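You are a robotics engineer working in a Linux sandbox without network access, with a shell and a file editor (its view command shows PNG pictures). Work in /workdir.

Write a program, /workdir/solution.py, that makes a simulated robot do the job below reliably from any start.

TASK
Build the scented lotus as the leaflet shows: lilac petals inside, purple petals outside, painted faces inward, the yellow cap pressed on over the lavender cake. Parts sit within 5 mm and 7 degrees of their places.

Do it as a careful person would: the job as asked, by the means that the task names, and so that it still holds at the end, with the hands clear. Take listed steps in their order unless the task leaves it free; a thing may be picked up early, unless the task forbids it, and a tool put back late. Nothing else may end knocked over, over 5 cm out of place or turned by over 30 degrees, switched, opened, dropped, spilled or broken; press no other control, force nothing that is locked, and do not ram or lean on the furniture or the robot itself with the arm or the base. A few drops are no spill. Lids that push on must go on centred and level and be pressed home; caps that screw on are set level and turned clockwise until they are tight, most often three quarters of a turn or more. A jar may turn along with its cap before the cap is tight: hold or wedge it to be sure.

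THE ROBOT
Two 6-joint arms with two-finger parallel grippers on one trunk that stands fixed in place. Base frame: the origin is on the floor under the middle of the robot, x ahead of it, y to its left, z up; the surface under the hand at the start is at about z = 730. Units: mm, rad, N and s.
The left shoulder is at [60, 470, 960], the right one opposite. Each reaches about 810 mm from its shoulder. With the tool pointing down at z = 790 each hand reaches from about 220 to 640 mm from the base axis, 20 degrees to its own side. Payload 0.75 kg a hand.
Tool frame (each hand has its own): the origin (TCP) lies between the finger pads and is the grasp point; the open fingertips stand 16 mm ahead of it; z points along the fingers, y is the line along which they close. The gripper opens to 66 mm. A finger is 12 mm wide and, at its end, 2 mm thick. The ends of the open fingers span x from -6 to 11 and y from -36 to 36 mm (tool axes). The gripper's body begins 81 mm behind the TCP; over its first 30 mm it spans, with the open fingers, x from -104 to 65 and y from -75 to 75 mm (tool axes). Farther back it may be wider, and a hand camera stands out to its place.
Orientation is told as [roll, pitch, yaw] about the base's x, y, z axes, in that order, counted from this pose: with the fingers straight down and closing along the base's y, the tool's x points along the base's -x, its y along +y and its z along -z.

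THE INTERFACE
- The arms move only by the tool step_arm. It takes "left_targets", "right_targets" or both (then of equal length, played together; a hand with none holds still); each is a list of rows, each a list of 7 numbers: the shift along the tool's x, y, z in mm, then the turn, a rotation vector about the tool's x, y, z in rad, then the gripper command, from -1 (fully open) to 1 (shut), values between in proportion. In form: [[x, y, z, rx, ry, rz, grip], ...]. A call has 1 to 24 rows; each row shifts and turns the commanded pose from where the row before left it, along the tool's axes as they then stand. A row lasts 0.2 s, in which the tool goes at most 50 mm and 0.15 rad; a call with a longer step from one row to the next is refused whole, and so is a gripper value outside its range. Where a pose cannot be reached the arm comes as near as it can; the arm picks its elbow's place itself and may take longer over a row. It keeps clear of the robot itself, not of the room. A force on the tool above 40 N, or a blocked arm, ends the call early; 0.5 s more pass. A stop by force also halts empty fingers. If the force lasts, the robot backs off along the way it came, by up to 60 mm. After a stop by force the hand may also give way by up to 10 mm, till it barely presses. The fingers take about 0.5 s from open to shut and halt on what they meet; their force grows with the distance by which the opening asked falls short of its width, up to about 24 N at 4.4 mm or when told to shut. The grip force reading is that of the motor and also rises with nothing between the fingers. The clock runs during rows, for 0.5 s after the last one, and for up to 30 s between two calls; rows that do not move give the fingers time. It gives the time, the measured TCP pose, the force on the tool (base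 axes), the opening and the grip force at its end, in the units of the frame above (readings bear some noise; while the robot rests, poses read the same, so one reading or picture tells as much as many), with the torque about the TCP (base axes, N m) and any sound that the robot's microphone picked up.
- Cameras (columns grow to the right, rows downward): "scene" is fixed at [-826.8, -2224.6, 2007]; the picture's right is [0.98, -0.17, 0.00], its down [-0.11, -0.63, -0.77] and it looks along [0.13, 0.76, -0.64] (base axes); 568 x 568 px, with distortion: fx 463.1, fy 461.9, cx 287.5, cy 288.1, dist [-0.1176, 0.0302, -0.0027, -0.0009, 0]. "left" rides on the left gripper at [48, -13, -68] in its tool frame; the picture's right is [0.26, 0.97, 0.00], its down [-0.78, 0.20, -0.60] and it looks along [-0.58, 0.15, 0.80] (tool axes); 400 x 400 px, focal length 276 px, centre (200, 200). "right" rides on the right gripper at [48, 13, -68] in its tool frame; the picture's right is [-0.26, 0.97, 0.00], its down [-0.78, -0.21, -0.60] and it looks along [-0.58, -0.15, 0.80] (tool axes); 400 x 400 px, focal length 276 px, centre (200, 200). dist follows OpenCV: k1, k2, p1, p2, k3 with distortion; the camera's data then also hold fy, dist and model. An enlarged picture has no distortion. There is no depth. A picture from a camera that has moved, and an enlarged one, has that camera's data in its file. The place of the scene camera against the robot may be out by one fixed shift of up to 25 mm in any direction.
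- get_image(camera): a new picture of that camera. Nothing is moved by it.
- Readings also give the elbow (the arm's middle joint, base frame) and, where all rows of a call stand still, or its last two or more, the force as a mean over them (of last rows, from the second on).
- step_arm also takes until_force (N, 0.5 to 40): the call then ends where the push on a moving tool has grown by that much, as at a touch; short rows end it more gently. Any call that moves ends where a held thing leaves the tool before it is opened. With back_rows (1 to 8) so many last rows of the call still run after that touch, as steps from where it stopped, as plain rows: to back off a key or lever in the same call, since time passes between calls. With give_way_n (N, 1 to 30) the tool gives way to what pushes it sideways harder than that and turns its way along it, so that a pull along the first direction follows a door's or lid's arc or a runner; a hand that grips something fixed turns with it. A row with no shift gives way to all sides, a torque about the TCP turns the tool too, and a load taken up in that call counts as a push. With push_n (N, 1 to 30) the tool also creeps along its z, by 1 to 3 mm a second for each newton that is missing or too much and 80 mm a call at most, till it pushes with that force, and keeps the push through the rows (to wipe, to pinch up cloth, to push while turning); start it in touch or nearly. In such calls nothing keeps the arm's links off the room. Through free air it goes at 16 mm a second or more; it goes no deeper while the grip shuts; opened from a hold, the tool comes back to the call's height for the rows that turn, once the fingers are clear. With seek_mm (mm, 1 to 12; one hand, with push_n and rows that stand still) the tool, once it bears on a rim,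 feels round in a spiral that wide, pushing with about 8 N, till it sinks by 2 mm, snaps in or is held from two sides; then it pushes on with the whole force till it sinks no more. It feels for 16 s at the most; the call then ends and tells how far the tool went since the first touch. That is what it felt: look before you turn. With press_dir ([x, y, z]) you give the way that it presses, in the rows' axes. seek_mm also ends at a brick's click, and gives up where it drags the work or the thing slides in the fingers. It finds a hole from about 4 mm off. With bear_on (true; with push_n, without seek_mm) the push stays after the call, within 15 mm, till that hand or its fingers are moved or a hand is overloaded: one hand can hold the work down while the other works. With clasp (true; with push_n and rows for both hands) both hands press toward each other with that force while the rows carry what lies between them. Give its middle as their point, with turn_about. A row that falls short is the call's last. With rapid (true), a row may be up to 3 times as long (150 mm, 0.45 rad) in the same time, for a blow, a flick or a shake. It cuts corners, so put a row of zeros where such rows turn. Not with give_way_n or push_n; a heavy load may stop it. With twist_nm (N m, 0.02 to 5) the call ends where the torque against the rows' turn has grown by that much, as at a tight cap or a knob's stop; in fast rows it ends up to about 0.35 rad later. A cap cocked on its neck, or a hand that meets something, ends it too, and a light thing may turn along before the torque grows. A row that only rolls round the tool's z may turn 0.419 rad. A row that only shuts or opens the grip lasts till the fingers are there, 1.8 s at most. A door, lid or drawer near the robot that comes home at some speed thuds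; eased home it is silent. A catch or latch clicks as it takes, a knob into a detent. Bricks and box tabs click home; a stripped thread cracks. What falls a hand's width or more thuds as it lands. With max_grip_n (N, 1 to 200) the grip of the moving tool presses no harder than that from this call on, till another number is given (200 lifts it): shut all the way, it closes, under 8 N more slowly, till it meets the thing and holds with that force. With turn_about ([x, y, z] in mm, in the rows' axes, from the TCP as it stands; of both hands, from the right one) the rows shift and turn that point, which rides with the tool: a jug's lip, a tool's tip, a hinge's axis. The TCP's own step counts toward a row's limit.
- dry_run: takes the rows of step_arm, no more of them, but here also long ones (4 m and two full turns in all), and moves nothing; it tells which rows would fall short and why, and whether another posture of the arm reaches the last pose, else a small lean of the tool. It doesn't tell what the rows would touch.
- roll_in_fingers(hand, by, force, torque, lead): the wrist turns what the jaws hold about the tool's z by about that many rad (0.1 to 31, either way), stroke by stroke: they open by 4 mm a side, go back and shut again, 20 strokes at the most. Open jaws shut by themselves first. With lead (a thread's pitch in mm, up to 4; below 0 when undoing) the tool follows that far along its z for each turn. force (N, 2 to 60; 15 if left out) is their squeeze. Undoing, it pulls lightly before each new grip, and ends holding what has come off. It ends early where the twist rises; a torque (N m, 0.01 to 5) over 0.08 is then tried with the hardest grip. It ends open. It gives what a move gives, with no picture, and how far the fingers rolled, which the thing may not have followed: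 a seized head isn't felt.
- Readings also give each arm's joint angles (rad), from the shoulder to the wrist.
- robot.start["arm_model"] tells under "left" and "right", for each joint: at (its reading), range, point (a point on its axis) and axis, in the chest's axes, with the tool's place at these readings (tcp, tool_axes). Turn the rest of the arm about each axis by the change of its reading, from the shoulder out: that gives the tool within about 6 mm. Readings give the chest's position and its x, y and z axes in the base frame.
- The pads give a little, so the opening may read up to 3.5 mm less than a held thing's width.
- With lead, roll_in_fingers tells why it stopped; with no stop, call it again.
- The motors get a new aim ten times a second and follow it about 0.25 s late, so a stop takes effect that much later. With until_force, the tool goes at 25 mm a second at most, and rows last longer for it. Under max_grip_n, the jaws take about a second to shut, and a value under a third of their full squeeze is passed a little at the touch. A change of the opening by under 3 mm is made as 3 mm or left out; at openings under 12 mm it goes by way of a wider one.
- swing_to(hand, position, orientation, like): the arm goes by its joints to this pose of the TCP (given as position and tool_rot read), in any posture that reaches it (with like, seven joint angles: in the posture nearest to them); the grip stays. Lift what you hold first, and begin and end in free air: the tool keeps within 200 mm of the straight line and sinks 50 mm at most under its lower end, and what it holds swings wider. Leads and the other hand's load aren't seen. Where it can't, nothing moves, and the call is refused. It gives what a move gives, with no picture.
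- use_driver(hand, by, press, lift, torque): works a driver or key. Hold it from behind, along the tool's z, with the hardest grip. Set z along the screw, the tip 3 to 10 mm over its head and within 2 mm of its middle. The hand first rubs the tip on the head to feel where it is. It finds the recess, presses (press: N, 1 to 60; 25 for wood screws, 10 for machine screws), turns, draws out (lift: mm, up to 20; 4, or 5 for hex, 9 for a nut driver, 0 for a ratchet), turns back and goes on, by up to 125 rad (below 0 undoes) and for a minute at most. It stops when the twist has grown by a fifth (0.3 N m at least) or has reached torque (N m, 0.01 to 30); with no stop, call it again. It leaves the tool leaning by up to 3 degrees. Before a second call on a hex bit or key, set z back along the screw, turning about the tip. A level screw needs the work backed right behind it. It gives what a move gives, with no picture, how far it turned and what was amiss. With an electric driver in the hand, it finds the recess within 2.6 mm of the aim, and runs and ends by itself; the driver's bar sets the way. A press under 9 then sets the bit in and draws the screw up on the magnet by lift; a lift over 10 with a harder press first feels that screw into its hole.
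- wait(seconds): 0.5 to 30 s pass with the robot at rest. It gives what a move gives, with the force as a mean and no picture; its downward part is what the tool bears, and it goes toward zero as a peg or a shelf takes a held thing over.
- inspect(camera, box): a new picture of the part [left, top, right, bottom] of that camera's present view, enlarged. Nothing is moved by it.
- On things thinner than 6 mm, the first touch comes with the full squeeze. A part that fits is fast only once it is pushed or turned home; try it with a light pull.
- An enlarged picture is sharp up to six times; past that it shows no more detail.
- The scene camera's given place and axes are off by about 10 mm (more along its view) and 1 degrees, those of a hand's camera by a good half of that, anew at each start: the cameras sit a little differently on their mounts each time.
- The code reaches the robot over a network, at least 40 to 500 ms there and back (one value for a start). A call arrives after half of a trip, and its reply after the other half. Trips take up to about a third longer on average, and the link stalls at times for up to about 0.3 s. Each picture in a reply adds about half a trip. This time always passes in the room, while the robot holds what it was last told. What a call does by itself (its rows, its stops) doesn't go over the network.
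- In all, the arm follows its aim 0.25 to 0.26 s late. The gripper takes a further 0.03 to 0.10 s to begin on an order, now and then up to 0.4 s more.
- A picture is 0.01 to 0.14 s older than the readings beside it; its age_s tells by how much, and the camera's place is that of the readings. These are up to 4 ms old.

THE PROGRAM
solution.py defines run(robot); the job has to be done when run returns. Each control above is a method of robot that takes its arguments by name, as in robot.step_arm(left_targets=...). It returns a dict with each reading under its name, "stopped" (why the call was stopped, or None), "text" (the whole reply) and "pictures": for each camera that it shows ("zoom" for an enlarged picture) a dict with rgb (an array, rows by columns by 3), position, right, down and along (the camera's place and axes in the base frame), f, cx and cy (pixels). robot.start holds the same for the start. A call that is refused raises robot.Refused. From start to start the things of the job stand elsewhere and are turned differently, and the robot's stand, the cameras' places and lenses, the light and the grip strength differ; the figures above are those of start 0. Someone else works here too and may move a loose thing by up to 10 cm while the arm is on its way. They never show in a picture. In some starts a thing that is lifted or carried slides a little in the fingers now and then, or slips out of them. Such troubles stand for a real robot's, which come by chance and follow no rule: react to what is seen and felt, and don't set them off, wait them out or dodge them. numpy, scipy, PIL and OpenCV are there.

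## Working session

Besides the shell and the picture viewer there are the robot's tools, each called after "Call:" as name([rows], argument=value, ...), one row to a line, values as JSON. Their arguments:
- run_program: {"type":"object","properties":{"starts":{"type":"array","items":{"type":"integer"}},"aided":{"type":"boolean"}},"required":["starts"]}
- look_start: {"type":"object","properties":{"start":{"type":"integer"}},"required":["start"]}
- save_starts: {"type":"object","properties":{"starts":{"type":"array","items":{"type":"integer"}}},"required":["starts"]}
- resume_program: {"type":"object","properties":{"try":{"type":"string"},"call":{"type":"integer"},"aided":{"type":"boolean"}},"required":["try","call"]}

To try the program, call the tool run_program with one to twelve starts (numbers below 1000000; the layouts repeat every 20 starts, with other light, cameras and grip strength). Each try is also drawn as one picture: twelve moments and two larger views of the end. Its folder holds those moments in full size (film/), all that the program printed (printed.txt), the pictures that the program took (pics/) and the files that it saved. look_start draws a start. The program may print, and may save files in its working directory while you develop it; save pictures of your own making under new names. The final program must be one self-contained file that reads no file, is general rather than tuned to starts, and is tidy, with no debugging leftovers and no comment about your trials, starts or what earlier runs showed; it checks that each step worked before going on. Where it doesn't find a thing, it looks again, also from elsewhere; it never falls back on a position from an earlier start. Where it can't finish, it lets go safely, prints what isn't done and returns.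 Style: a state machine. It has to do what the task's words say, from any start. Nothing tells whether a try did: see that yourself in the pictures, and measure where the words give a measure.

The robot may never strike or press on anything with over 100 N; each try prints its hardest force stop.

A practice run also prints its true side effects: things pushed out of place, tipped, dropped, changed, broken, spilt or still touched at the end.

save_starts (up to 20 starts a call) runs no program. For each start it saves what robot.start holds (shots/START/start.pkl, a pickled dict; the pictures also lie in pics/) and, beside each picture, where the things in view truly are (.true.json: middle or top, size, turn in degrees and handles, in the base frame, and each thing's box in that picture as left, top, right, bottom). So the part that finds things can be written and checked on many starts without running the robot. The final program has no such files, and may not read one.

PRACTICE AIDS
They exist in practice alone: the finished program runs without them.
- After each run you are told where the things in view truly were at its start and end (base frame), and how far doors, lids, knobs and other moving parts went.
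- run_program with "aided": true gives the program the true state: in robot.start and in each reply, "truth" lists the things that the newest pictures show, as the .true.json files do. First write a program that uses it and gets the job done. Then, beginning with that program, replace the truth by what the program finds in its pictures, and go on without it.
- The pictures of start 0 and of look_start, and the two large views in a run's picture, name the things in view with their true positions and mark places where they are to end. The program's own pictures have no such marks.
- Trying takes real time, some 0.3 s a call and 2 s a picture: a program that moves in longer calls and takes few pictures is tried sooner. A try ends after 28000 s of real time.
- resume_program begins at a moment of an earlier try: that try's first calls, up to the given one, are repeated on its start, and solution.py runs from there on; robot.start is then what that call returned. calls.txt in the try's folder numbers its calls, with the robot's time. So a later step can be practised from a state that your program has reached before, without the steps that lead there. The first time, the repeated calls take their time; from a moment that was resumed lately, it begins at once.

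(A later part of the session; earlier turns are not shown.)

```bash
cd /workdir && ls && wc -l src/* && cat build.sh && cat src/j_job.py
```

```text
build.sh
dev
pics
runs
shots
solution.py
src
start0
tmp
   154 src/a_geo.py
   169 src/b_vis.py
   220 src/c_parts.py
    90 src/d_rig.py
   346 src/e_arm.py
   171 src/f_cell.py
   121 src/g_find.py
   280 src/h_plan.py
   216 src/i_sense.py
   664 src/j_job.py
    68 src/x_dbg.py
  2499 total
#!/bin/bash
# usage: build.sh [python lines appended]
cd /workdir; cat src/[a-x]_*.py > solution.py; for l in "$@"; do echo "$l" >> solution.py; done; python3 -c "import ast;ast.parse(open('solution.py').read())"; wc -l solution.py


# ----------------------------------------------------------- state machine

PETAL_HEIGHT = 165.0
MOST_LEAN = {LILAC: rad(2.6), PURPLE: rad(1.5)}
STATIONS = [  # target against the base (x, y to the arm's side), and azimuth, elevation and distance of the camera
    [(-70, 270, 185, 70, 420), (-150, 220, 165, 62, 340), (-40, 300, 145, 55, 420), (10, 280, 225, 52, 400)],
    [(-150, 80, 140, 75, 380), (-130, 260, 205, 60, 330), (-100, 470, 190, 75, 400), (80, 450, 160, 55, 400),
     (0, 300, 170, 45, 350), (90, 180, 130, 60, 400)],
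]


class Job:
    """Each state is a method that does one thing, checks it and returns the next state."""

    def __init__(self, robot):
        self.cell = Cell(robot)
        self.visits = Counter()
        self.arm = self.part = self.grasp = self.goal = self.held = self.origin = None
        self.home, self.turned, self.turn_left, self.axle = None, 0.0, 0.0, 55.0
        self.sequences = {}
        self.shots, self.decoys, self.askew = [], [], []
        self.last_seen = self.trouble = None
        self.watched = self.reviewed = False
        self.aside = np.zeros(2)

    def run(self):
        state = self.calibrate
        while state:
            if self.count(state, 1) > 16:
                state = self.stop if self.trouble else self.give_up
            log("STATE", state.__name__)
            try:
                state = state()
            except Setback as setback:
                print("Setback:", str(setback)[:110], log("SETBACK", setback))
                state = self.recover

    def count(self, state, more=0):
        """How often a state has been entered with this many parts built in."""
        key = state.__name__, len(self.cell.built()), self.trouble
        self.visits[key] += more
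        return self.visits[key]

    @property
    def handling(self):
        return HANDLING[self.part.model]

    @property
    def is_round(self):
        return self.part.model in SEATS

    def rest(self, arm):
        if np.abs(arm.resting - arm.q).max() > 0.05:
            self.arm, acting = arm, self.arm
            arm.go(arm.resting)
            self.arm = acting

    def engage(self, arm, opening=WIDE_OPEN):
        """Makes an empty arm the acting one, with the other out of its way."""
        self.rest(arm.other)
        self.arm = arm
        arm.anchor()
        if abs(arm.opening - opening) > 3:
            arm.set_opening(opening)
        return arm

    def free_arms(self, point):
        arms = [arm for arm in self.cell.arms.values() if arm.load is None]
        return sorted(arms, key=lambda arm: np.linalg.norm(SHOULDER[arm.hand] - point))

    # ----- what comes next

    def choose(self):
        cell = self.cell
        if cell.base is None:
            return self.calibrate
        if cell.base_lost:
            return self.find_base
        if self.held is not None:
            return self.carry
        if self.trouble:
            return self.stop
        model = next((part.model for part in cell.parts if not part.fitted), None)
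        if model is None:
            return self.review if not self.reviewed else self.straighten if self.askew and self.count(self.review) < 4 else self.stop
        for self.part in cell.loose(model):
            if self.part.seat is not None and any(np.allclose(self.part.seat, seat) for seat in proper_seats(model)):
                return self.check
        if self.last_seen is not None:
            return self.look_near
        if cell.missing() and self.count(self.survey) < (2 if cell.loose(model) else 4):
            return self.survey
        if not cell.loose(model):
            return self.give_up
        cell.unseen, self.reviewed = 0.0, False
        self.part = min(cell.loose(model), key=lambda part: (part.holder is not None, np.linalg.norm(cell.pose(part)[:2, 3])))
        if self.is_round:
            self.goal = Goal(SEATS[model], cell.base)
            return self.examine
        seat, turn_wanted = next(step for step in self.sequence(model) if not cell.is_taken(step[0], cell.built()))
        self.goal, self.turn_left = Goal(seat, cell.base), turn_wanted - self.base_turn()
        return self.turn_base if abs(self.turn_left) > rad(12) and self.part.holder is not None else self.plan

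    def sequence(self, model):
        """The seats for one kind of petal, each with the turn of the base that brings it to hand."""
        if model not in self.sequences:
            middle = np.mean([self.cell.pose(part)[:3, 3] for part in self.cell.loose(model)], 0)
            towards = heading(min(SHOULDER.values(), key=lambda s: np.linalg.norm(s - middle)) - self.home[:3, 3])
            handy = min(range(model is PURPLE, 10, 2), key=lambda k: abs(wrap(heading(self.home[:, 0]) + rad(36) * k - towards)))
            self.sequences[model] = [(PETAL_SEATS[(handy + 2 * step) % 10], -rad(72) * step) for step in range(5)][::1 if model is LILAC else -1]
        return self.sequences[model]

    def base_turn(self):
        """How far the base stands turned from its first pose, whole turns included."""
        self.turned += wrap(heading(self.cell.base[:, 0]) - heading(self.home[:, 0]) - self.turned)
        return self.turned

    def plan(self):
        cell, part = self.cell, self.part
        if self.is_round:
            plan = plan_across(cell, part, part.place, [self.goal])
        elif part.holder is None and part.seat is None:
            plan = plan_across(cell, part, part.place, parking_goals(cell, part))
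        else:
            plan = plan_by_faces(cell, part, [self.goal]) or plan_by_faces(cell, part, parking_goals(cell, part) * (part.seat is None))
        if not plan:
            return self.make_room
        self.grasp, self.goal = plan
        log("grasp", self.grasp.arm.hand, self.grasp.grip[:3, 2], self.grasp.cost, self.grasp.opening, self.goal.target[:3, 3])
        return self.approach

    def make_room(self):
        """Parks in an outer socket the petal that stands nearest to a part that no arm can get at."""
        cell, spot = self.cell, apply(self.cell.pose(self.part), self.part.model.middle)
        near = [(np.linalg.norm((part.place[:3, 3] - spot)[:2]), part) for part in cell.parts if part.holder is not None and part is not self.part]
        distance, petal = min(near, key=lambda entry: entry[0], default=(np.inf, None))
        plan = distance < 140 and plan_by_faces(cell, petal, parking_goals(cell, petal)[::2])
        if not plan:
            if self.is_round:
                self.doubt(self.part, spot)
            raise Setback(f"no arm can get at the {self.part.model.name}")
        self.part, (self.grasp, self.goal) = petal, plan
        return self.approach

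    # ----- getting to know the scene

    def shoot(self, arm):
        self.shots.append((arm, arm.q, arm.opening, self.cell.robot.get_image(camera=arm.hand)["pictures"][arm.hand]))
        return self.views()[-1]

    def views(self):
        return [arm.view(picture, q, opening) for arm, q, opening, picture in self.shots]

    def calibrate(self):
        cell = self.cell
        for arm in cell.arms.values():
            self.arm = arm
            arm.anchor()
            arm.draw_in()
            if self.count(self.calibrate) > 1:
                arm.face(np.array([450, -SIDE[arm.hand] * 60 * self.count(self.calibrate), TABLE]), [(np.pi, rad(70), d) for d in (420, 360)])
            self.shoot(arm)
            calibrate_mount(arm, self.shots[-1][3])
        centre, score = spot_base(self.views(), cell.rig.level)
        if score < 0.2:
            raise Setback("the base is not in view")
        self.shots = []
        cell.lay_out(centre)
        for arm in cell.arms.values():
            self.arm, towards, sightings = arm, heading(SHOULDER[arm.hand] - centre), 0
            for aside, elevation, distance in ((0, 68, 300), (45, 55, 340), (-40, 60, 320), (20, 50, 300), (-20, 75, 340)):
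                sides = [(towards + rad(aside * f), rad(elevation - e), distance + 4 * e) for f in (1, 0.7, 0.4) for e in (0, 8, 14)]
                if sightings < 3 and arm.face(centre + 25 * Z, sides) is not None:
                    self.shoot(arm)
                    if arm.hand not in cell.rig.mounts:
                        calibrate_mount(arm, self.shots[-1][3])
                    if calibrate_on_base(arm, self.views()[-1]):
                        centre, sightings = cell.rig.base()[:3, 3], sightings + 1
            self.rest(arm)
            if sightings < 2:
                raise Setback(f"the {arm.hand} camera does not make out the base")
        cell.base = self.home = cell.rig.base()
        for arm in cell.arms.values():
            arm.tone = board_tone([view for view, shot in zip(self.views(), self.shots) if shot[0] is arm], cell.base)
        cell.lay_out(cell.base[:3, 3])
        return self.survey

    def survey(self):
        """Looks over both halves of the board, from other sides each time."""
        cell, tries = self.cell, self.count(self.survey) - 1
        cell.unseen = PETAL_HEIGHT if len(cell.holders) < 10 else 0.0
        for arm in cell.arms.values():
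            side = -SIDE[self.engage(arm).hand]
            for x, y, azimuth, elevation, distance in STATIONS[tries % 2]:
                sides = [(side * rad(azimuth + 20 * (tries // 2)), rad(elevation - e), distance - d) for e in (0, 6, 12) for d in (0, 40, 80)]
                if arm.face(self.home[:3, 3] + [x, side * y, 35], sides) is not None:
                    self.shoot(arm)
        self.take_stock(floor_grid(self.home[:3, 3] - 70 * X, (260, 620)), (15,), 0.3)
        return self.choose

    def look_near(self):
        """Looks for a part round the place where it was last."""
        cell, spot, self.last_seen = self.cell, self.last_seen * [1, 1, 0] + self.cell.rig.level * Z, None
        arm, ways = self.engage(self.free_arms(spot)[0]), []
        sides = arm.vantages(spot[None] + 20 * Z, cell.screen(), (72, 60, 50), (380, 320))
        for _ in range(3):
            way = arm.face(spot + 20 * Z, apart(sides, ways, 28))
            if way is not None:
                ways.append(way)
                self.shoot(arm)
        grid = floor_grid(spot, (200, 200))
        self.take_stock(grid[grid[:, 0, 0] < self.home[0, 3] + 190], (8, 22, 42), 0.45)
        return self.choose

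    def take_stock(self, grid, heights, least):
        """Gives a place to each missing part that the pictures taken show."""
        cell, views = self.cell, self.views()
        for part in cell.missing() if views and grid.size else ():
            if part.model in SEATS:
                found = [(score - 0.25 * sum(np.linalg.norm(point - decoy) < 30 for decoy in self.decoys), point)
                         for score, point in round_candidates(views, part.model, grid, heights)]
                score, point = max(found, key=lambda f: f[0], default=(0, None))
                log("found", part.model.name, *found)
                if score > least:
                    part.place = shift(*point - part.model.middle)
        if views and grid.size and any(part.model not in SEATS for part in cell.missing()):
            for model, pose in find_petals(cell, views, grid):
                cell.add_petal(model, pose)
        log("parts", *[(p.model.name[:3], p.place[:3, 3].round(), round(heading(p.place[:, 0]) * 57)) for p in cell.parts if p.place is not None])
        if all(part.model in SEATS for part in cell.missing()) or cell.built():
            self.shots = []

    def lose(self, part, where):
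        part.place = part.holder = part.seat = None
        self.last_seen, self.shots = where, []

    def doubt(self, part, where):
        """Gives a part up for lost and makes the next search wary of the place where it seemed to be."""
        self.decoys.append(where)
        self.lose(part, where)

    def find_base(self):
        """Looks for the base afresh; of the five ways in which it fits, the petals built in tell the right one."""
        cell = self.cell
        arms = self.free_arms(cell.base[:3, 3])
        tries, acting = self.count(self.find_base) - 1, self.arm
        arm = self.engage(arms[tries % len(arms)])
        middle = cell.base[:3, 3] + 30 * Z
        sides = arm.vantages(middle[None], lambda points, eye: np.zeros(1), (72, 60, 50), (400, 340))
        if arm.face(middle, sides[tries // 2 % 5:]) is not None:
            view = arm.look()
            fit = search_base(view, cell.rig.level)
            if fit is not None:
                cell.base = level_pose(max((same_way(fit.pose, cell.base) @ turn(Z, rad(72) * k) for k in range(5)),
                                           key=lambda pose: petal_agreement(cell, view, pose)), cell.rig.level)
                sight_base(cell, [view], loose=8)
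        if self.held is not None:
            self.rest(arm)
            self.arm = acting
        return self.choose

    def examine(self):
        """Looks closely at a round part from two sides to learn how it stands or lies."""
        cell, part, model = self.cell, self.part, self.part.model
        middle, ways, wide, close = apply(cell.pose(part), model.middle), [], [], []
        arm, ball = self.engage(self.free_arms(middle)[0]), 1.3 * model.radius * np.vstack([np.eye(3), -np.eye(3)[:2]])
        for _ in range(2):
            sides = arm.vantages(middle + ball, cell.screen([part]), (62, 48, 76, 36), (200, 260, 330, 400))
            way = arm.face(middle, apart(sides, ways, 35))
            if way is None:
                break
            ways.append(way)
            wide.append(arm.look())
            heights = (middle[2] - cell.rig.level,) if len(wide) == 1 else range(3, 64, 6)
            found = round_candidates(wide, model, floor_grid(middle * [1, 1, 0] + cell.rig.level * Z, (45, 45)), heights)
            if not found:
                break
            middle = found[0][1]
            close.append(arm.zoom(middle + 1.5 * ball))
        fit = close and sight_posture(cell, close, part, middle)
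        if not fit or fit.match < 0.45:
            self.doubt(part, middle)
            raise Setback(f"the {model.name} is not where it was")
        part.place, part.seat = squared(model, fit.pose), None
        if model is CAKE and part.place[2, 2] < 0:
            part.place = part.place @ about(model.middle, np.pi * Y)
        log("examined", apply(part.place, model.middle), part.place[:3, 2], middle)
        if is_home(model, inverse(self.goal.target) @ part.place) and self.count(self.examine) % 2 == 0:
< truncated lines 316-404 >
..., PAD)
        arm.settle(tool, PAD, (2, 2, 2) if grasp.by_faces else (1.5, 1.5, 1.0))
        arm.shut(self.handling.squeeze)
        log("grip", arm.opening, self.cell.reading[arm.hand + "_grasp_force"])
        if not self.holding(slack=5):
            raise Setback(f"the {part.model.name} is not between the fingers")
        pose = self.cell.pose(part)
        self.held = inverse(grasp.grip) if grasp.by_faces else inverse(arm.pose) @ pose @ grasp.take
        self.held[1, 3] = 0
        way_out = pose[:3, 2] if grasp.by_faces and part.holder is None else Z
        self.origin = pose, arm.pose, (part.place, part.holder, part.seat)
        arm.load, part.place, part.holder, part.seat = apply(self.held, part.model.points), None, None, None
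        arm.slide(shift(*32 * way_out) @ arm.pose, 5, apply(self.held, 10 * Z))
        return self.carry

    def holding(self, slack=np.inf):
        """Whether something is between the fingers; a part that has slid may be held where it is narrower."""
        return max(self.grasp.width - slack, 1.2) < self.grasp.arm.opening < self.grasp.width + 4

    # ----- putting it in

    def tool_over(self, height):
        """The tool pose at which the held part stands so high over its goal."""
        goal, aside = self.goal, self.aside * np.clip((height - self.handling.travel + 8) / 5, 0, 1)
        target = lifted(goal.target, height) if goal.base is None else goal.target @ shift(*aside, height)
        if self.is_round:
            planned = target @ self.grasp.put @ self.grasp.grip @ self.held
            target = frame(rotation(swing(planned[:3, 2], target[:3, 2])) @ planned[:3, :3], target[:3, 3])
        return target @ inverse(self.held)

    def hover(self):
        return self.tool_over(self.handling.travel + 16)

    def offset(self):
        """The held part's pose against its goal."""
        return inverse(self.goal.target) @ self.arm.pose @ self.held

    def carry(self):
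        self.arm = arm = self.grasp.arm
        self.rest(arm.other)
        self.watched, self.aside = False, np.zeros(2)
        if self.goal.base is not None:
            self.goal.base = self.cell.base
        q = arm.joints_for(self.hover())
        path = None if q is None else arm.route(q)
        if path is None:
            return self.put_away
        arm.play(path)
        return self.post_lookout if self.grasp.by_faces else self.align

    def post_lookout(self):
        """The own camera sees a petal that is held by its faces edge-on, so the other hand's camera comes to see its face."""
        arm, pose = self.arm, self.arm.pose @ self.held
        blade = apply(pose, self.part.model.points[self.part.model.points[:, 2] < self.handling.hold])
        sides = arm.other.vantages(blade, self.cell.screen(extra=[arm.body]), (45, 33, 57), (300, 360, 250), pose[:3, 0])
        self.arm = arm.other
        self.arm.anchor()
        self.watched = self.arm.face(blade.mean(0), sides[:45]) is not None
        log("lookout", self.watched, unit(self.arm.camera[:3, 3] - blade.mean(0)), unit(self.arm.camera[:3, 3] - blade.mean(0)) @ pose[:3, 0])
        self.arm = arm
        return self.align

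    def measure(self):
        """Sights the held part and, in the same pictures, the base."""
        cell, arm, model, goal = self.cell, self.arm, self.part.model, self.goal
        pose, bodies = arm.pose @ self.held, []
        views = own = [arm.look(), arm.zoom(apply(pose, np.array(list(product((-20, 20), (-20, 20), (-12, 28))))))]
        if goal.base is not None:
            goal.base = sight_base(cell, own, [(model, pose)])
            bodies = [(BASE, goal.base)]
        if self.watched:
            views = [arm.other.zoom(np.vstack([apply(pose, model.points), base_outline(goal.base)]))]
            fit = fit_base(cell, views, [(model, pose), arm.body])
            if fit.match > 0.5:
                views[0].pose = goal.base @ inverse(fit.pose) @ views[0].pose
            bodies.append(arm.body)
        held = sight_held(arm, views, model, self.held, cell.screen(extra=bodies), own * self.watched) if self.holding() else None
        if held is None:
            raise Setback(f"the {model.name} does not show in the hand")
        self.held, arm.load = held, apply(held, model.points)

    def aim_aside(self):
        """A petal's foot that meets the rim is shed the way the arm yields, so it is aimed to that side's opposite."""
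        axes = self.goal.target[:3, :3]
        yielding = axes.T @ self.arm.compliance(self.held[:3, 3]) @ axes[:, 2]
        return -np.clip(2 * yielding[:2] / yielding[2], -1, 1) * (1.2, 0.9) * (1, 1.7, 0.4, 1.3)[self.count(self.back_off) % 4]

    def align(self):
        self.measure()
        self.aside = self.aside if self.is_round else self.aim_aside()
        move = gap(self.arm.pose @ self.held, self.hover() @ self.held)
        log("offset", self.offset()[:3, 3], move[3:] * 57)
        if self.arm.joints_for(self.tool_over(0)) is None:
            return self.put_away
        if np.linalg.norm(move[:3]) > 8 or np.linalg.norm(move[3:]) > rad(4):
            self.arm.slide(self.hover(), 5)
            return self.align
        return self.set_down if self.goal.base is None else self.enter

    def lower(self, *heights, force=0.0):
        """Takes the held part through these heights over its goal; tells the height that it has reached."""
        arm, target = self.arm, self.goal.target
        stops = [arm.pose, *(self.tool_over(height) for height in heights)]
        lines = [arm.line(a, b, 5.5) for a, b in zip(stops, stops[1:])]
        if None in lines:
            raise Setback(f"the {arm.hand} arm cannot reach the place of the {self.part.model.name}")
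        arm.follow(sum(lines, []), force=-force * target[:3, 2], point=self.held[:3, 3])
        log("lower", heights[-1], force, self.offset()[:3, 3], target[:3, :3].T @ self.cell.reading[arm.hand + "_wrist_force"], arm.opening, self.cell.reading.get("heard"))
        return self.offset()[2, 3]

    def enter(self):
        travel = self.handling.travel
        self.lower(travel + 10, travel + 4.5)
        self.arm.settle(self.tool_over(travel + 4.5), self.held[:3, 3], (1.2, 1.2, 3), 2)
        log("mouth", self.offset()[:3, 3])
        return self.back_off if self.lower(travel - 2.5, max(travel - 8, 0)) > 0.77 * travel else self.press

    def back_off(self):
        self.arm.slide(shift(*6 * self.goal.target[:3, 2]) @ self.arm.pose, 6)
        self.arm.slide(self.hover(), 6)
        return self.align if self.count(self.back_off) % 4 else self.put_away

    def press(self):
        model, handling = self.part.model, self.handling
        for force in range(0, handling.push + 1, 4):
            height = self.lower(-2 if handling.push else -0.5, force=force)
            if model is CAP and "snap" in self.cell.reading.get("heard", ""):
                break
            if height > handling.travel * 0.6 and force or np.hypot(*self.offset()[:2, 3]) > 7:
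                return self.back_off
        if model not in (CAKE, CAP):
            self.measure()
            log("pressed", self.offset()[:3, 3], self.offset()[:3, 2] * 57)
            if not is_home(model, self.offset(), 1 if model is CUP else 1.4):
                return self.back_off
        return self.release

    def set_down(self):
        self.lower(6, -1.5)
        return self.release

    def put_away(self):
        """Gets rid of a part that cannot be fitted as it is held, so that it can be taken anew."""
        cell, arm, part, (place, tool, _) = self.cell, self.grasp.arm, self.part, self.origin
        self.arm = arm
        if not self.is_round:
            room = arm.room(alone=True)
            costs = [(posture_cost(room, [arm.joints_for(goal.target @ shift(0, 0, z) @ inverse(self.held)) for z in (25, 40)]) +
                      3 * np.allclose(goal.seat, self.goal.seat), goal) for goal in parking_goals(cell, part)]
            cost, self.goal = min(costs, key=lambda entry: entry[0], default=(np.inf, self.goal))
            if cost == np.inf:
                raise Setback(f"no socket can take the {part.model.name}")
            return self.carry
        tool = lifted(tool, apply(place, part.model.points)[:, 2].min() - apply(tool, arm.load)[:, 2].min())
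        arm.go(arm.joints_for(lifted(tool, 30)))
        arm.slide(tool, 4)
        self.goal = Goal(tool @ self.held)
        return self.release

    def release(self):
        arm, part, goal = self.arm, self.part, self.goal
        arm.relax()
        arm.set_opening(min(arm.opening + self.handling.let_go, self.grasp.opening))
        arm.load = self.held = None
        part.place, part.seat = (goal.seat, None) if goal.base is None else (None, goal.seat)
        way_out = 90 * goal.target[:3, 2] if self.grasp.by_faces else 40 * Z if self.is_round else -50 * arm.pose[:3, 2]
        arm.slide(shift(*way_out) @ arm.pose, 10, PAD)
        return self.choose

    # ----- checking

    def check(self):
        """Looks at a part in its seat, if in doubt from a second side; one that is not home is taken anew."""
        cell, part, model = self.cell, self.part, self.part.model
        pose, panorama, ways = cell.pose(part), Panorama(cell), []
        points = apply(pose, model.points[model.points[:, 2] > self.handling.travel])
        distances, normal = ((220, 280), None) if self.is_round else ((280, 340), pose[:3, 0])
        for arm in [self.arm] * 2 + [self.arm.other] * 2:
            sides = apart(arm.vantages(points, cell.screen([part]), (50, 40, 62), distances, normal), ways, 35)
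            way = self.engage(arm).face(points.mean(0), sides) if len(ways) < 2 else None
            if way is not None:
                ways.append(way)
                panorama.add(arm, np.vstack([points, pose[:3, 3]]))
                fit, error = sight_seated(cell, panorama.views, part, panorama.base)
                part.fitted = fit.match > 0.5 and is_home(model, error)
            if part.fitted:
                return self.choose
        if not ways:
            raise Setback(f"no camera can get a view of the {model.name}")
        if fit.match > 0.5:
            part.seat = part.seat @ error
        else:
            self.lose(part, pose[:3, 3])
        raise Setback(f"the {model.name} does not sit home")

    def review(self):
        """Looks at the whole flower from both sides; what does not plainly sit home is checked closely."""
        cell, doubtful, panorama = self.cell, self.cell.parts[2:], Panorama(self.cell)
        outline = np.vstack([apply(cell.pose(part), part.model.points) for part in cell.parts])
        for skip, arm in product((1, 2), cell.arms.values()):
            sides = arm.vantages(outline, cell.screen(cell.parts), (58, 48), (400, 350))
            if (doubtful or len(panorama.views) < 4) and self.engage(arm).face(outline.mean(0), sides[skip:]) is not None:
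                panorama.add(arm, outline)
                for part in list(doubtful):
                    fit, error = sight_seated(cell, panorama.views[:2], part, panorama.base)
                    if fit.match > 0.55 and fit.count > 60 and is_home(part.model, error):
                        doubtful.remove(part)
        if not panorama.views:
            raise Setback("no camera can get a view of the flower")
        leans = [(part, sight_lean(cell, panorama.views[1::2], part, panorama.base)) for part in cell.parts if part.model not in SEATS]
        self.askew = [(part, lean) for part, lean in leans if abs(lean) > MOST_LEAN[part.model]]
        for part in doubtful:
            part.fitted = False
        self.reviewed = True
        return self.choose

    def straighten(self):
        """Takes a petal that leans to one side by its tip and sets it straight."""
        self.part, lean = self.askew.pop()
        self.reviewed = bool(self.askew)
        self.grasp = grasp = plan_by_tip(self.cell, self.part)
        if grasp is None:
            raise Setback(f"no arm can get at the leaning {self.part.model.name}")
        arm, seat = self.engage(grasp.arm, grasp.opening), self.cell.pose(self.part)
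        tool = seat @ about(10 * Z, lean * X) @ grasp.grip
        log("tip", arm.hand, lean * 57, grasp.cost, tool[:3, 2])
        arm.go(arm.joints_for(tool @ shift(0, 0, -60)))
        arm.slide(tool, 10)
        arm.settle(tool, PAD, (2.5, 1.5, 2.5))
        arm.shut(self.handling.squeeze)
        if not self.holding():
            raise Setback(f"the {self.part.model.name} is not between the fingers")
        straight = seat @ shift(0, 0, -0.5) @ about(10 * Z, -lean * X) @ inverse(seat) @ arm.pose
        arm.slide(straight, 3)
        arm.settle(straight, PAD, (1, 3, 1), 2)
        log("straight", gap(straight, arm.pose) * [1, 1, 1, 57, 57, 57], arm.opening)
        arm.set_opening(grasp.opening)
        arm.slide(arm.pose @ shift(0, 0, -60), 10, PAD)
        return self.choose

    # ----- setbacks and the end

    def recover(self):
        """Backs the acting arm out, after sorting out whether it still holds its part."""
        arm, part = self.arm, self.part
        if self.held is not None and not self.holding():
            at = (self.grasp.arm.pose @ self.held)[:3, 3]
            self.grasp.arm.load = self.held = None
            if self.goal.base is not None and np.linalg.norm(at - self.goal.target[:3, 3]) < self.handling.travel:
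                part.seat = self.goal.seat
            elif np.linalg.norm(at - self.origin[0][:3, 3]) < 18:
                part.place, part.holder, part.seat = self.origin[2]
            else:
                self.lose(part, at)
        if arm is not None:
            arm.anchor()
            way_out = -70 * arm.pose[:3, 2]
            if arm.load is not None:
                way_out = 30 * ((arm.pose @ self.held)[:3, 2] if self.grasp.by_faces else Z)
            elif arm.opening < WIDE_OPEN - 3:
                arm.set_opening(min(arm.opening + 12, WIDE_OPEN))
            if arm.room()(arm.q) < 50:
                arm.follow(arm.line(arm.pose, shift(*way_out) @ arm.pose, 8, PAD) or [arm.q])
        return self.choose

    def give_up(self):
        """Puts down what is in the hand before the job is broken off."""
        self.trouble = "broken off"
        return self.stop if self.held is None else self.put_away

    def stop(self):
        cell = self.cell
        undone = [f"a {part.model.name} is not built in" for part in cell.parts if not part.fitted]
        undone += [f"a {part.model.name} leans to one side" for part, _ in self.askew]
        for arm in cell.arms.values():
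            try:
                if arm.load is not None:
                    arm.lay_down()
                self.rest(arm)
            except Setback as setback:
                print(f"The {arm.hand} arm is not clear: {setback}")
        print("Not done: " + "; ".join(undone) if undone else "The lotus is built.")


def run(robot):
    Job(robot).run()
```

```bash
cd /workdir && sed -n 310,410p src/j_job.py
```

```text
        cell.base_lost = True
        arm.shut(200)
        width = arm.opening
        if abs(width - 2 * BASE.HALF_SOCKET[1]) > 3:
            raise Setback("the socket is not between the fingers")
        grip, correction = inverse(seen) @ arm.pose, seen @ inverse(planned)
        for leg in stroke.legs:
            way = (leg[-1] @ grip)[:3, 3] - (leg[-2] @ grip)[:3, 3]
            drag = BASE_DRAG * unit(way) * min(1, np.linalg.norm(way)) * (leg is stroke.legs[0] or leg is stroke.legs[-1])
            path = [arm.joints_near(correction @ pose @ grip, apply(pose @ grip, PAD)) for pose in leg]
            if any(q is None for q in path):
                break
            arm.follow(path, force=drag - BASE_PRESS * Z, point=PAD)
            cell.base = level_pose(arm.pose @ inverse(grip), cell.rig.level)
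            log("leg", arm.opening, gap(correction @ leg[-1] @ grip, arm.pose) * [1, 1, 1, 57, 57, 57], cell.reading[arm.hand + "_wrist_force"], cell.reading[arm.hand + "_torque"])
            if abs(arm.opening - width) > 1.8:
                self.axle = min(self.axle + 10, 75)
                break
        arm.relax()
        arm.set_opening(SOCKET_OPENING)
        arm.slide(arm.pose @ shift(0, 0, -40), pivot=PAD)
        sight_base(cell, [arm.look()], loose=10)
        log("base now", gap(self.home, cell.base) * [1, 1, 1, 57.3, 57.3, 57.3])
        return self.choose

    # ----- taking a part

    def take_poses(self):
        """The tool's pose just clear of the part and its pose on the part."""
        arm, part, pose = self.arm, self.part, self.cell.pose(self.part)
        if not self.grasp.by_faces:
            tool = (squared(part.model, pose) if self.is_round else pose) @ self.grasp.take @ self.grasp.grip
            tool = arm.nearest(tool, apply(tool, PAD))
            return tool @ shift(0, 0, -45), tool
        foot, tool = apply(pose, 10 * Z), pose @ self.grasp.grip
        if part.holder is not None:
            tool = about(foot, 0.6 * swing(pose[:3, 2], Z)) @ tool
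        tool, over_tip = arm.nearest(tool, foot), apply(pose, (part.model.length + 20) * Z)
        return arm.nearest(shift(*over_tip - apply(tool, PAD)) @ tool, over_tip), tool

    def approach(self):
        part, cell = self.part, self.cell
        arm = self.engage(self.grasp.arm, self.grasp.opening)
        above = self.take_poses()[0]
        arm.go(arm.joints_for(arm.taking_in(above, cell.pose(part)[:3, 3]) if self.grasp.by_faces else above))
        if part.seat is not None:
            views = [arm.look()]
            fit, error = sight_seated(cell, views, part, sight_base(cell, views))
            if fit.match < 0.5:
                self.lose(part, cell.pose(part)[:3, 3])
                raise Setback(f"the {part.model.name} is not in its socket")
            return self.take
        if part.holder is not None:
            fit, seat = sight_stand(cell, [arm.look()], part)
            cell.holders[part.holder] = level_pose(fit.pose, cell.rig.level) if fit.match > 0.55 else cell.holders[part.holder]
        else:
            fit, seat = sight_loose(cell, [arm.look(), arm.zoom(apply(part.place, part.model.points), 20)], part), np.eye(4)
        log("loose", fit.match, fit.count, gap(part.place, fit.pose @ seat) * [1, 1, 1, 57, 57, 57], apply(fit.pose @ seat, part.model.middle))
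        if fit.match < 0.55:
            self.lose(part, part.place[:3, 3])
            raise Setback(f"the {part.model.name} is not where it was")
        part.place = fit.pose @ seat
        return self.take

    def take(self):
        arm, part, grasp = self.arm, self.part, self.grasp
        above, tool = self.take_poses()
        if np.linalg.norm(apply(above, PAD) - apply(arm.pose, PAD)) > 3:
            arm.slide(above, 8, PAD)
        arm.slide(tool, 10, PAD)
        arm.settle(tool, PAD, (2, 2, 2) if grasp.by_faces else (1.5, 1.5, 1.0))
        arm.shut(self.handling.squeeze)
        log("grip", arm.opening, self.cell.reading[arm.hand + "_grasp_force"])
        if not self.holding(slack=5):
            raise Setback(f"the {part.model.name} is not between the fingers")
        pose = self.cell.pose(part)
        self.held = inverse(grasp.grip) if grasp.by_faces else inverse(arm.pose) @ pose @ grasp.take
        self.held[1, 3] = 0
        way_out = pose[:3, 2] if grasp.by_faces and part.holder is None else Z
        self.origin = pose, arm.pose, (part.place, part.holder, part.seat)
        arm.load, part.place, part.holder, part.seat = apply(self.held, part.model.points), None, None, None
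        arm.slide(shift(*32 * way_out) @ arm.pose, 5, apply(self.held, 10 * Z))
        return self.carry

    def holding(self, slack=np.inf):
        """Whether something is between the fingers; a part that has slid may be held where it is narrower."""
        return max(self.grasp.width - slack, 1.2) < self.grasp.arm.opening < self.grasp.width + 4

    # ----- putting it in

    def tool_over(self, height):
        """The tool pose at which the held part stands so high over its goal."""
        goal, aside = self.goal, self.aside * np.clip((height - self.handling.travel + 8) / 5, 0, 1)
        target = lifted(goal.target, height) if goal.base is None else goal.target @ shift(*aside, height)
        if self.is_round:
            planned = target @ self.grasp.put @ self.grasp.grip @ self.held
            target = frame(rotation(swing(planned[:3, 2], target[:3, 2])) @ planned[:3, :3], target[:3, 3])
        return target @ inverse(self.held)

    def hover(self):
        return self.tool_over(self.handling.travel + 16)
```

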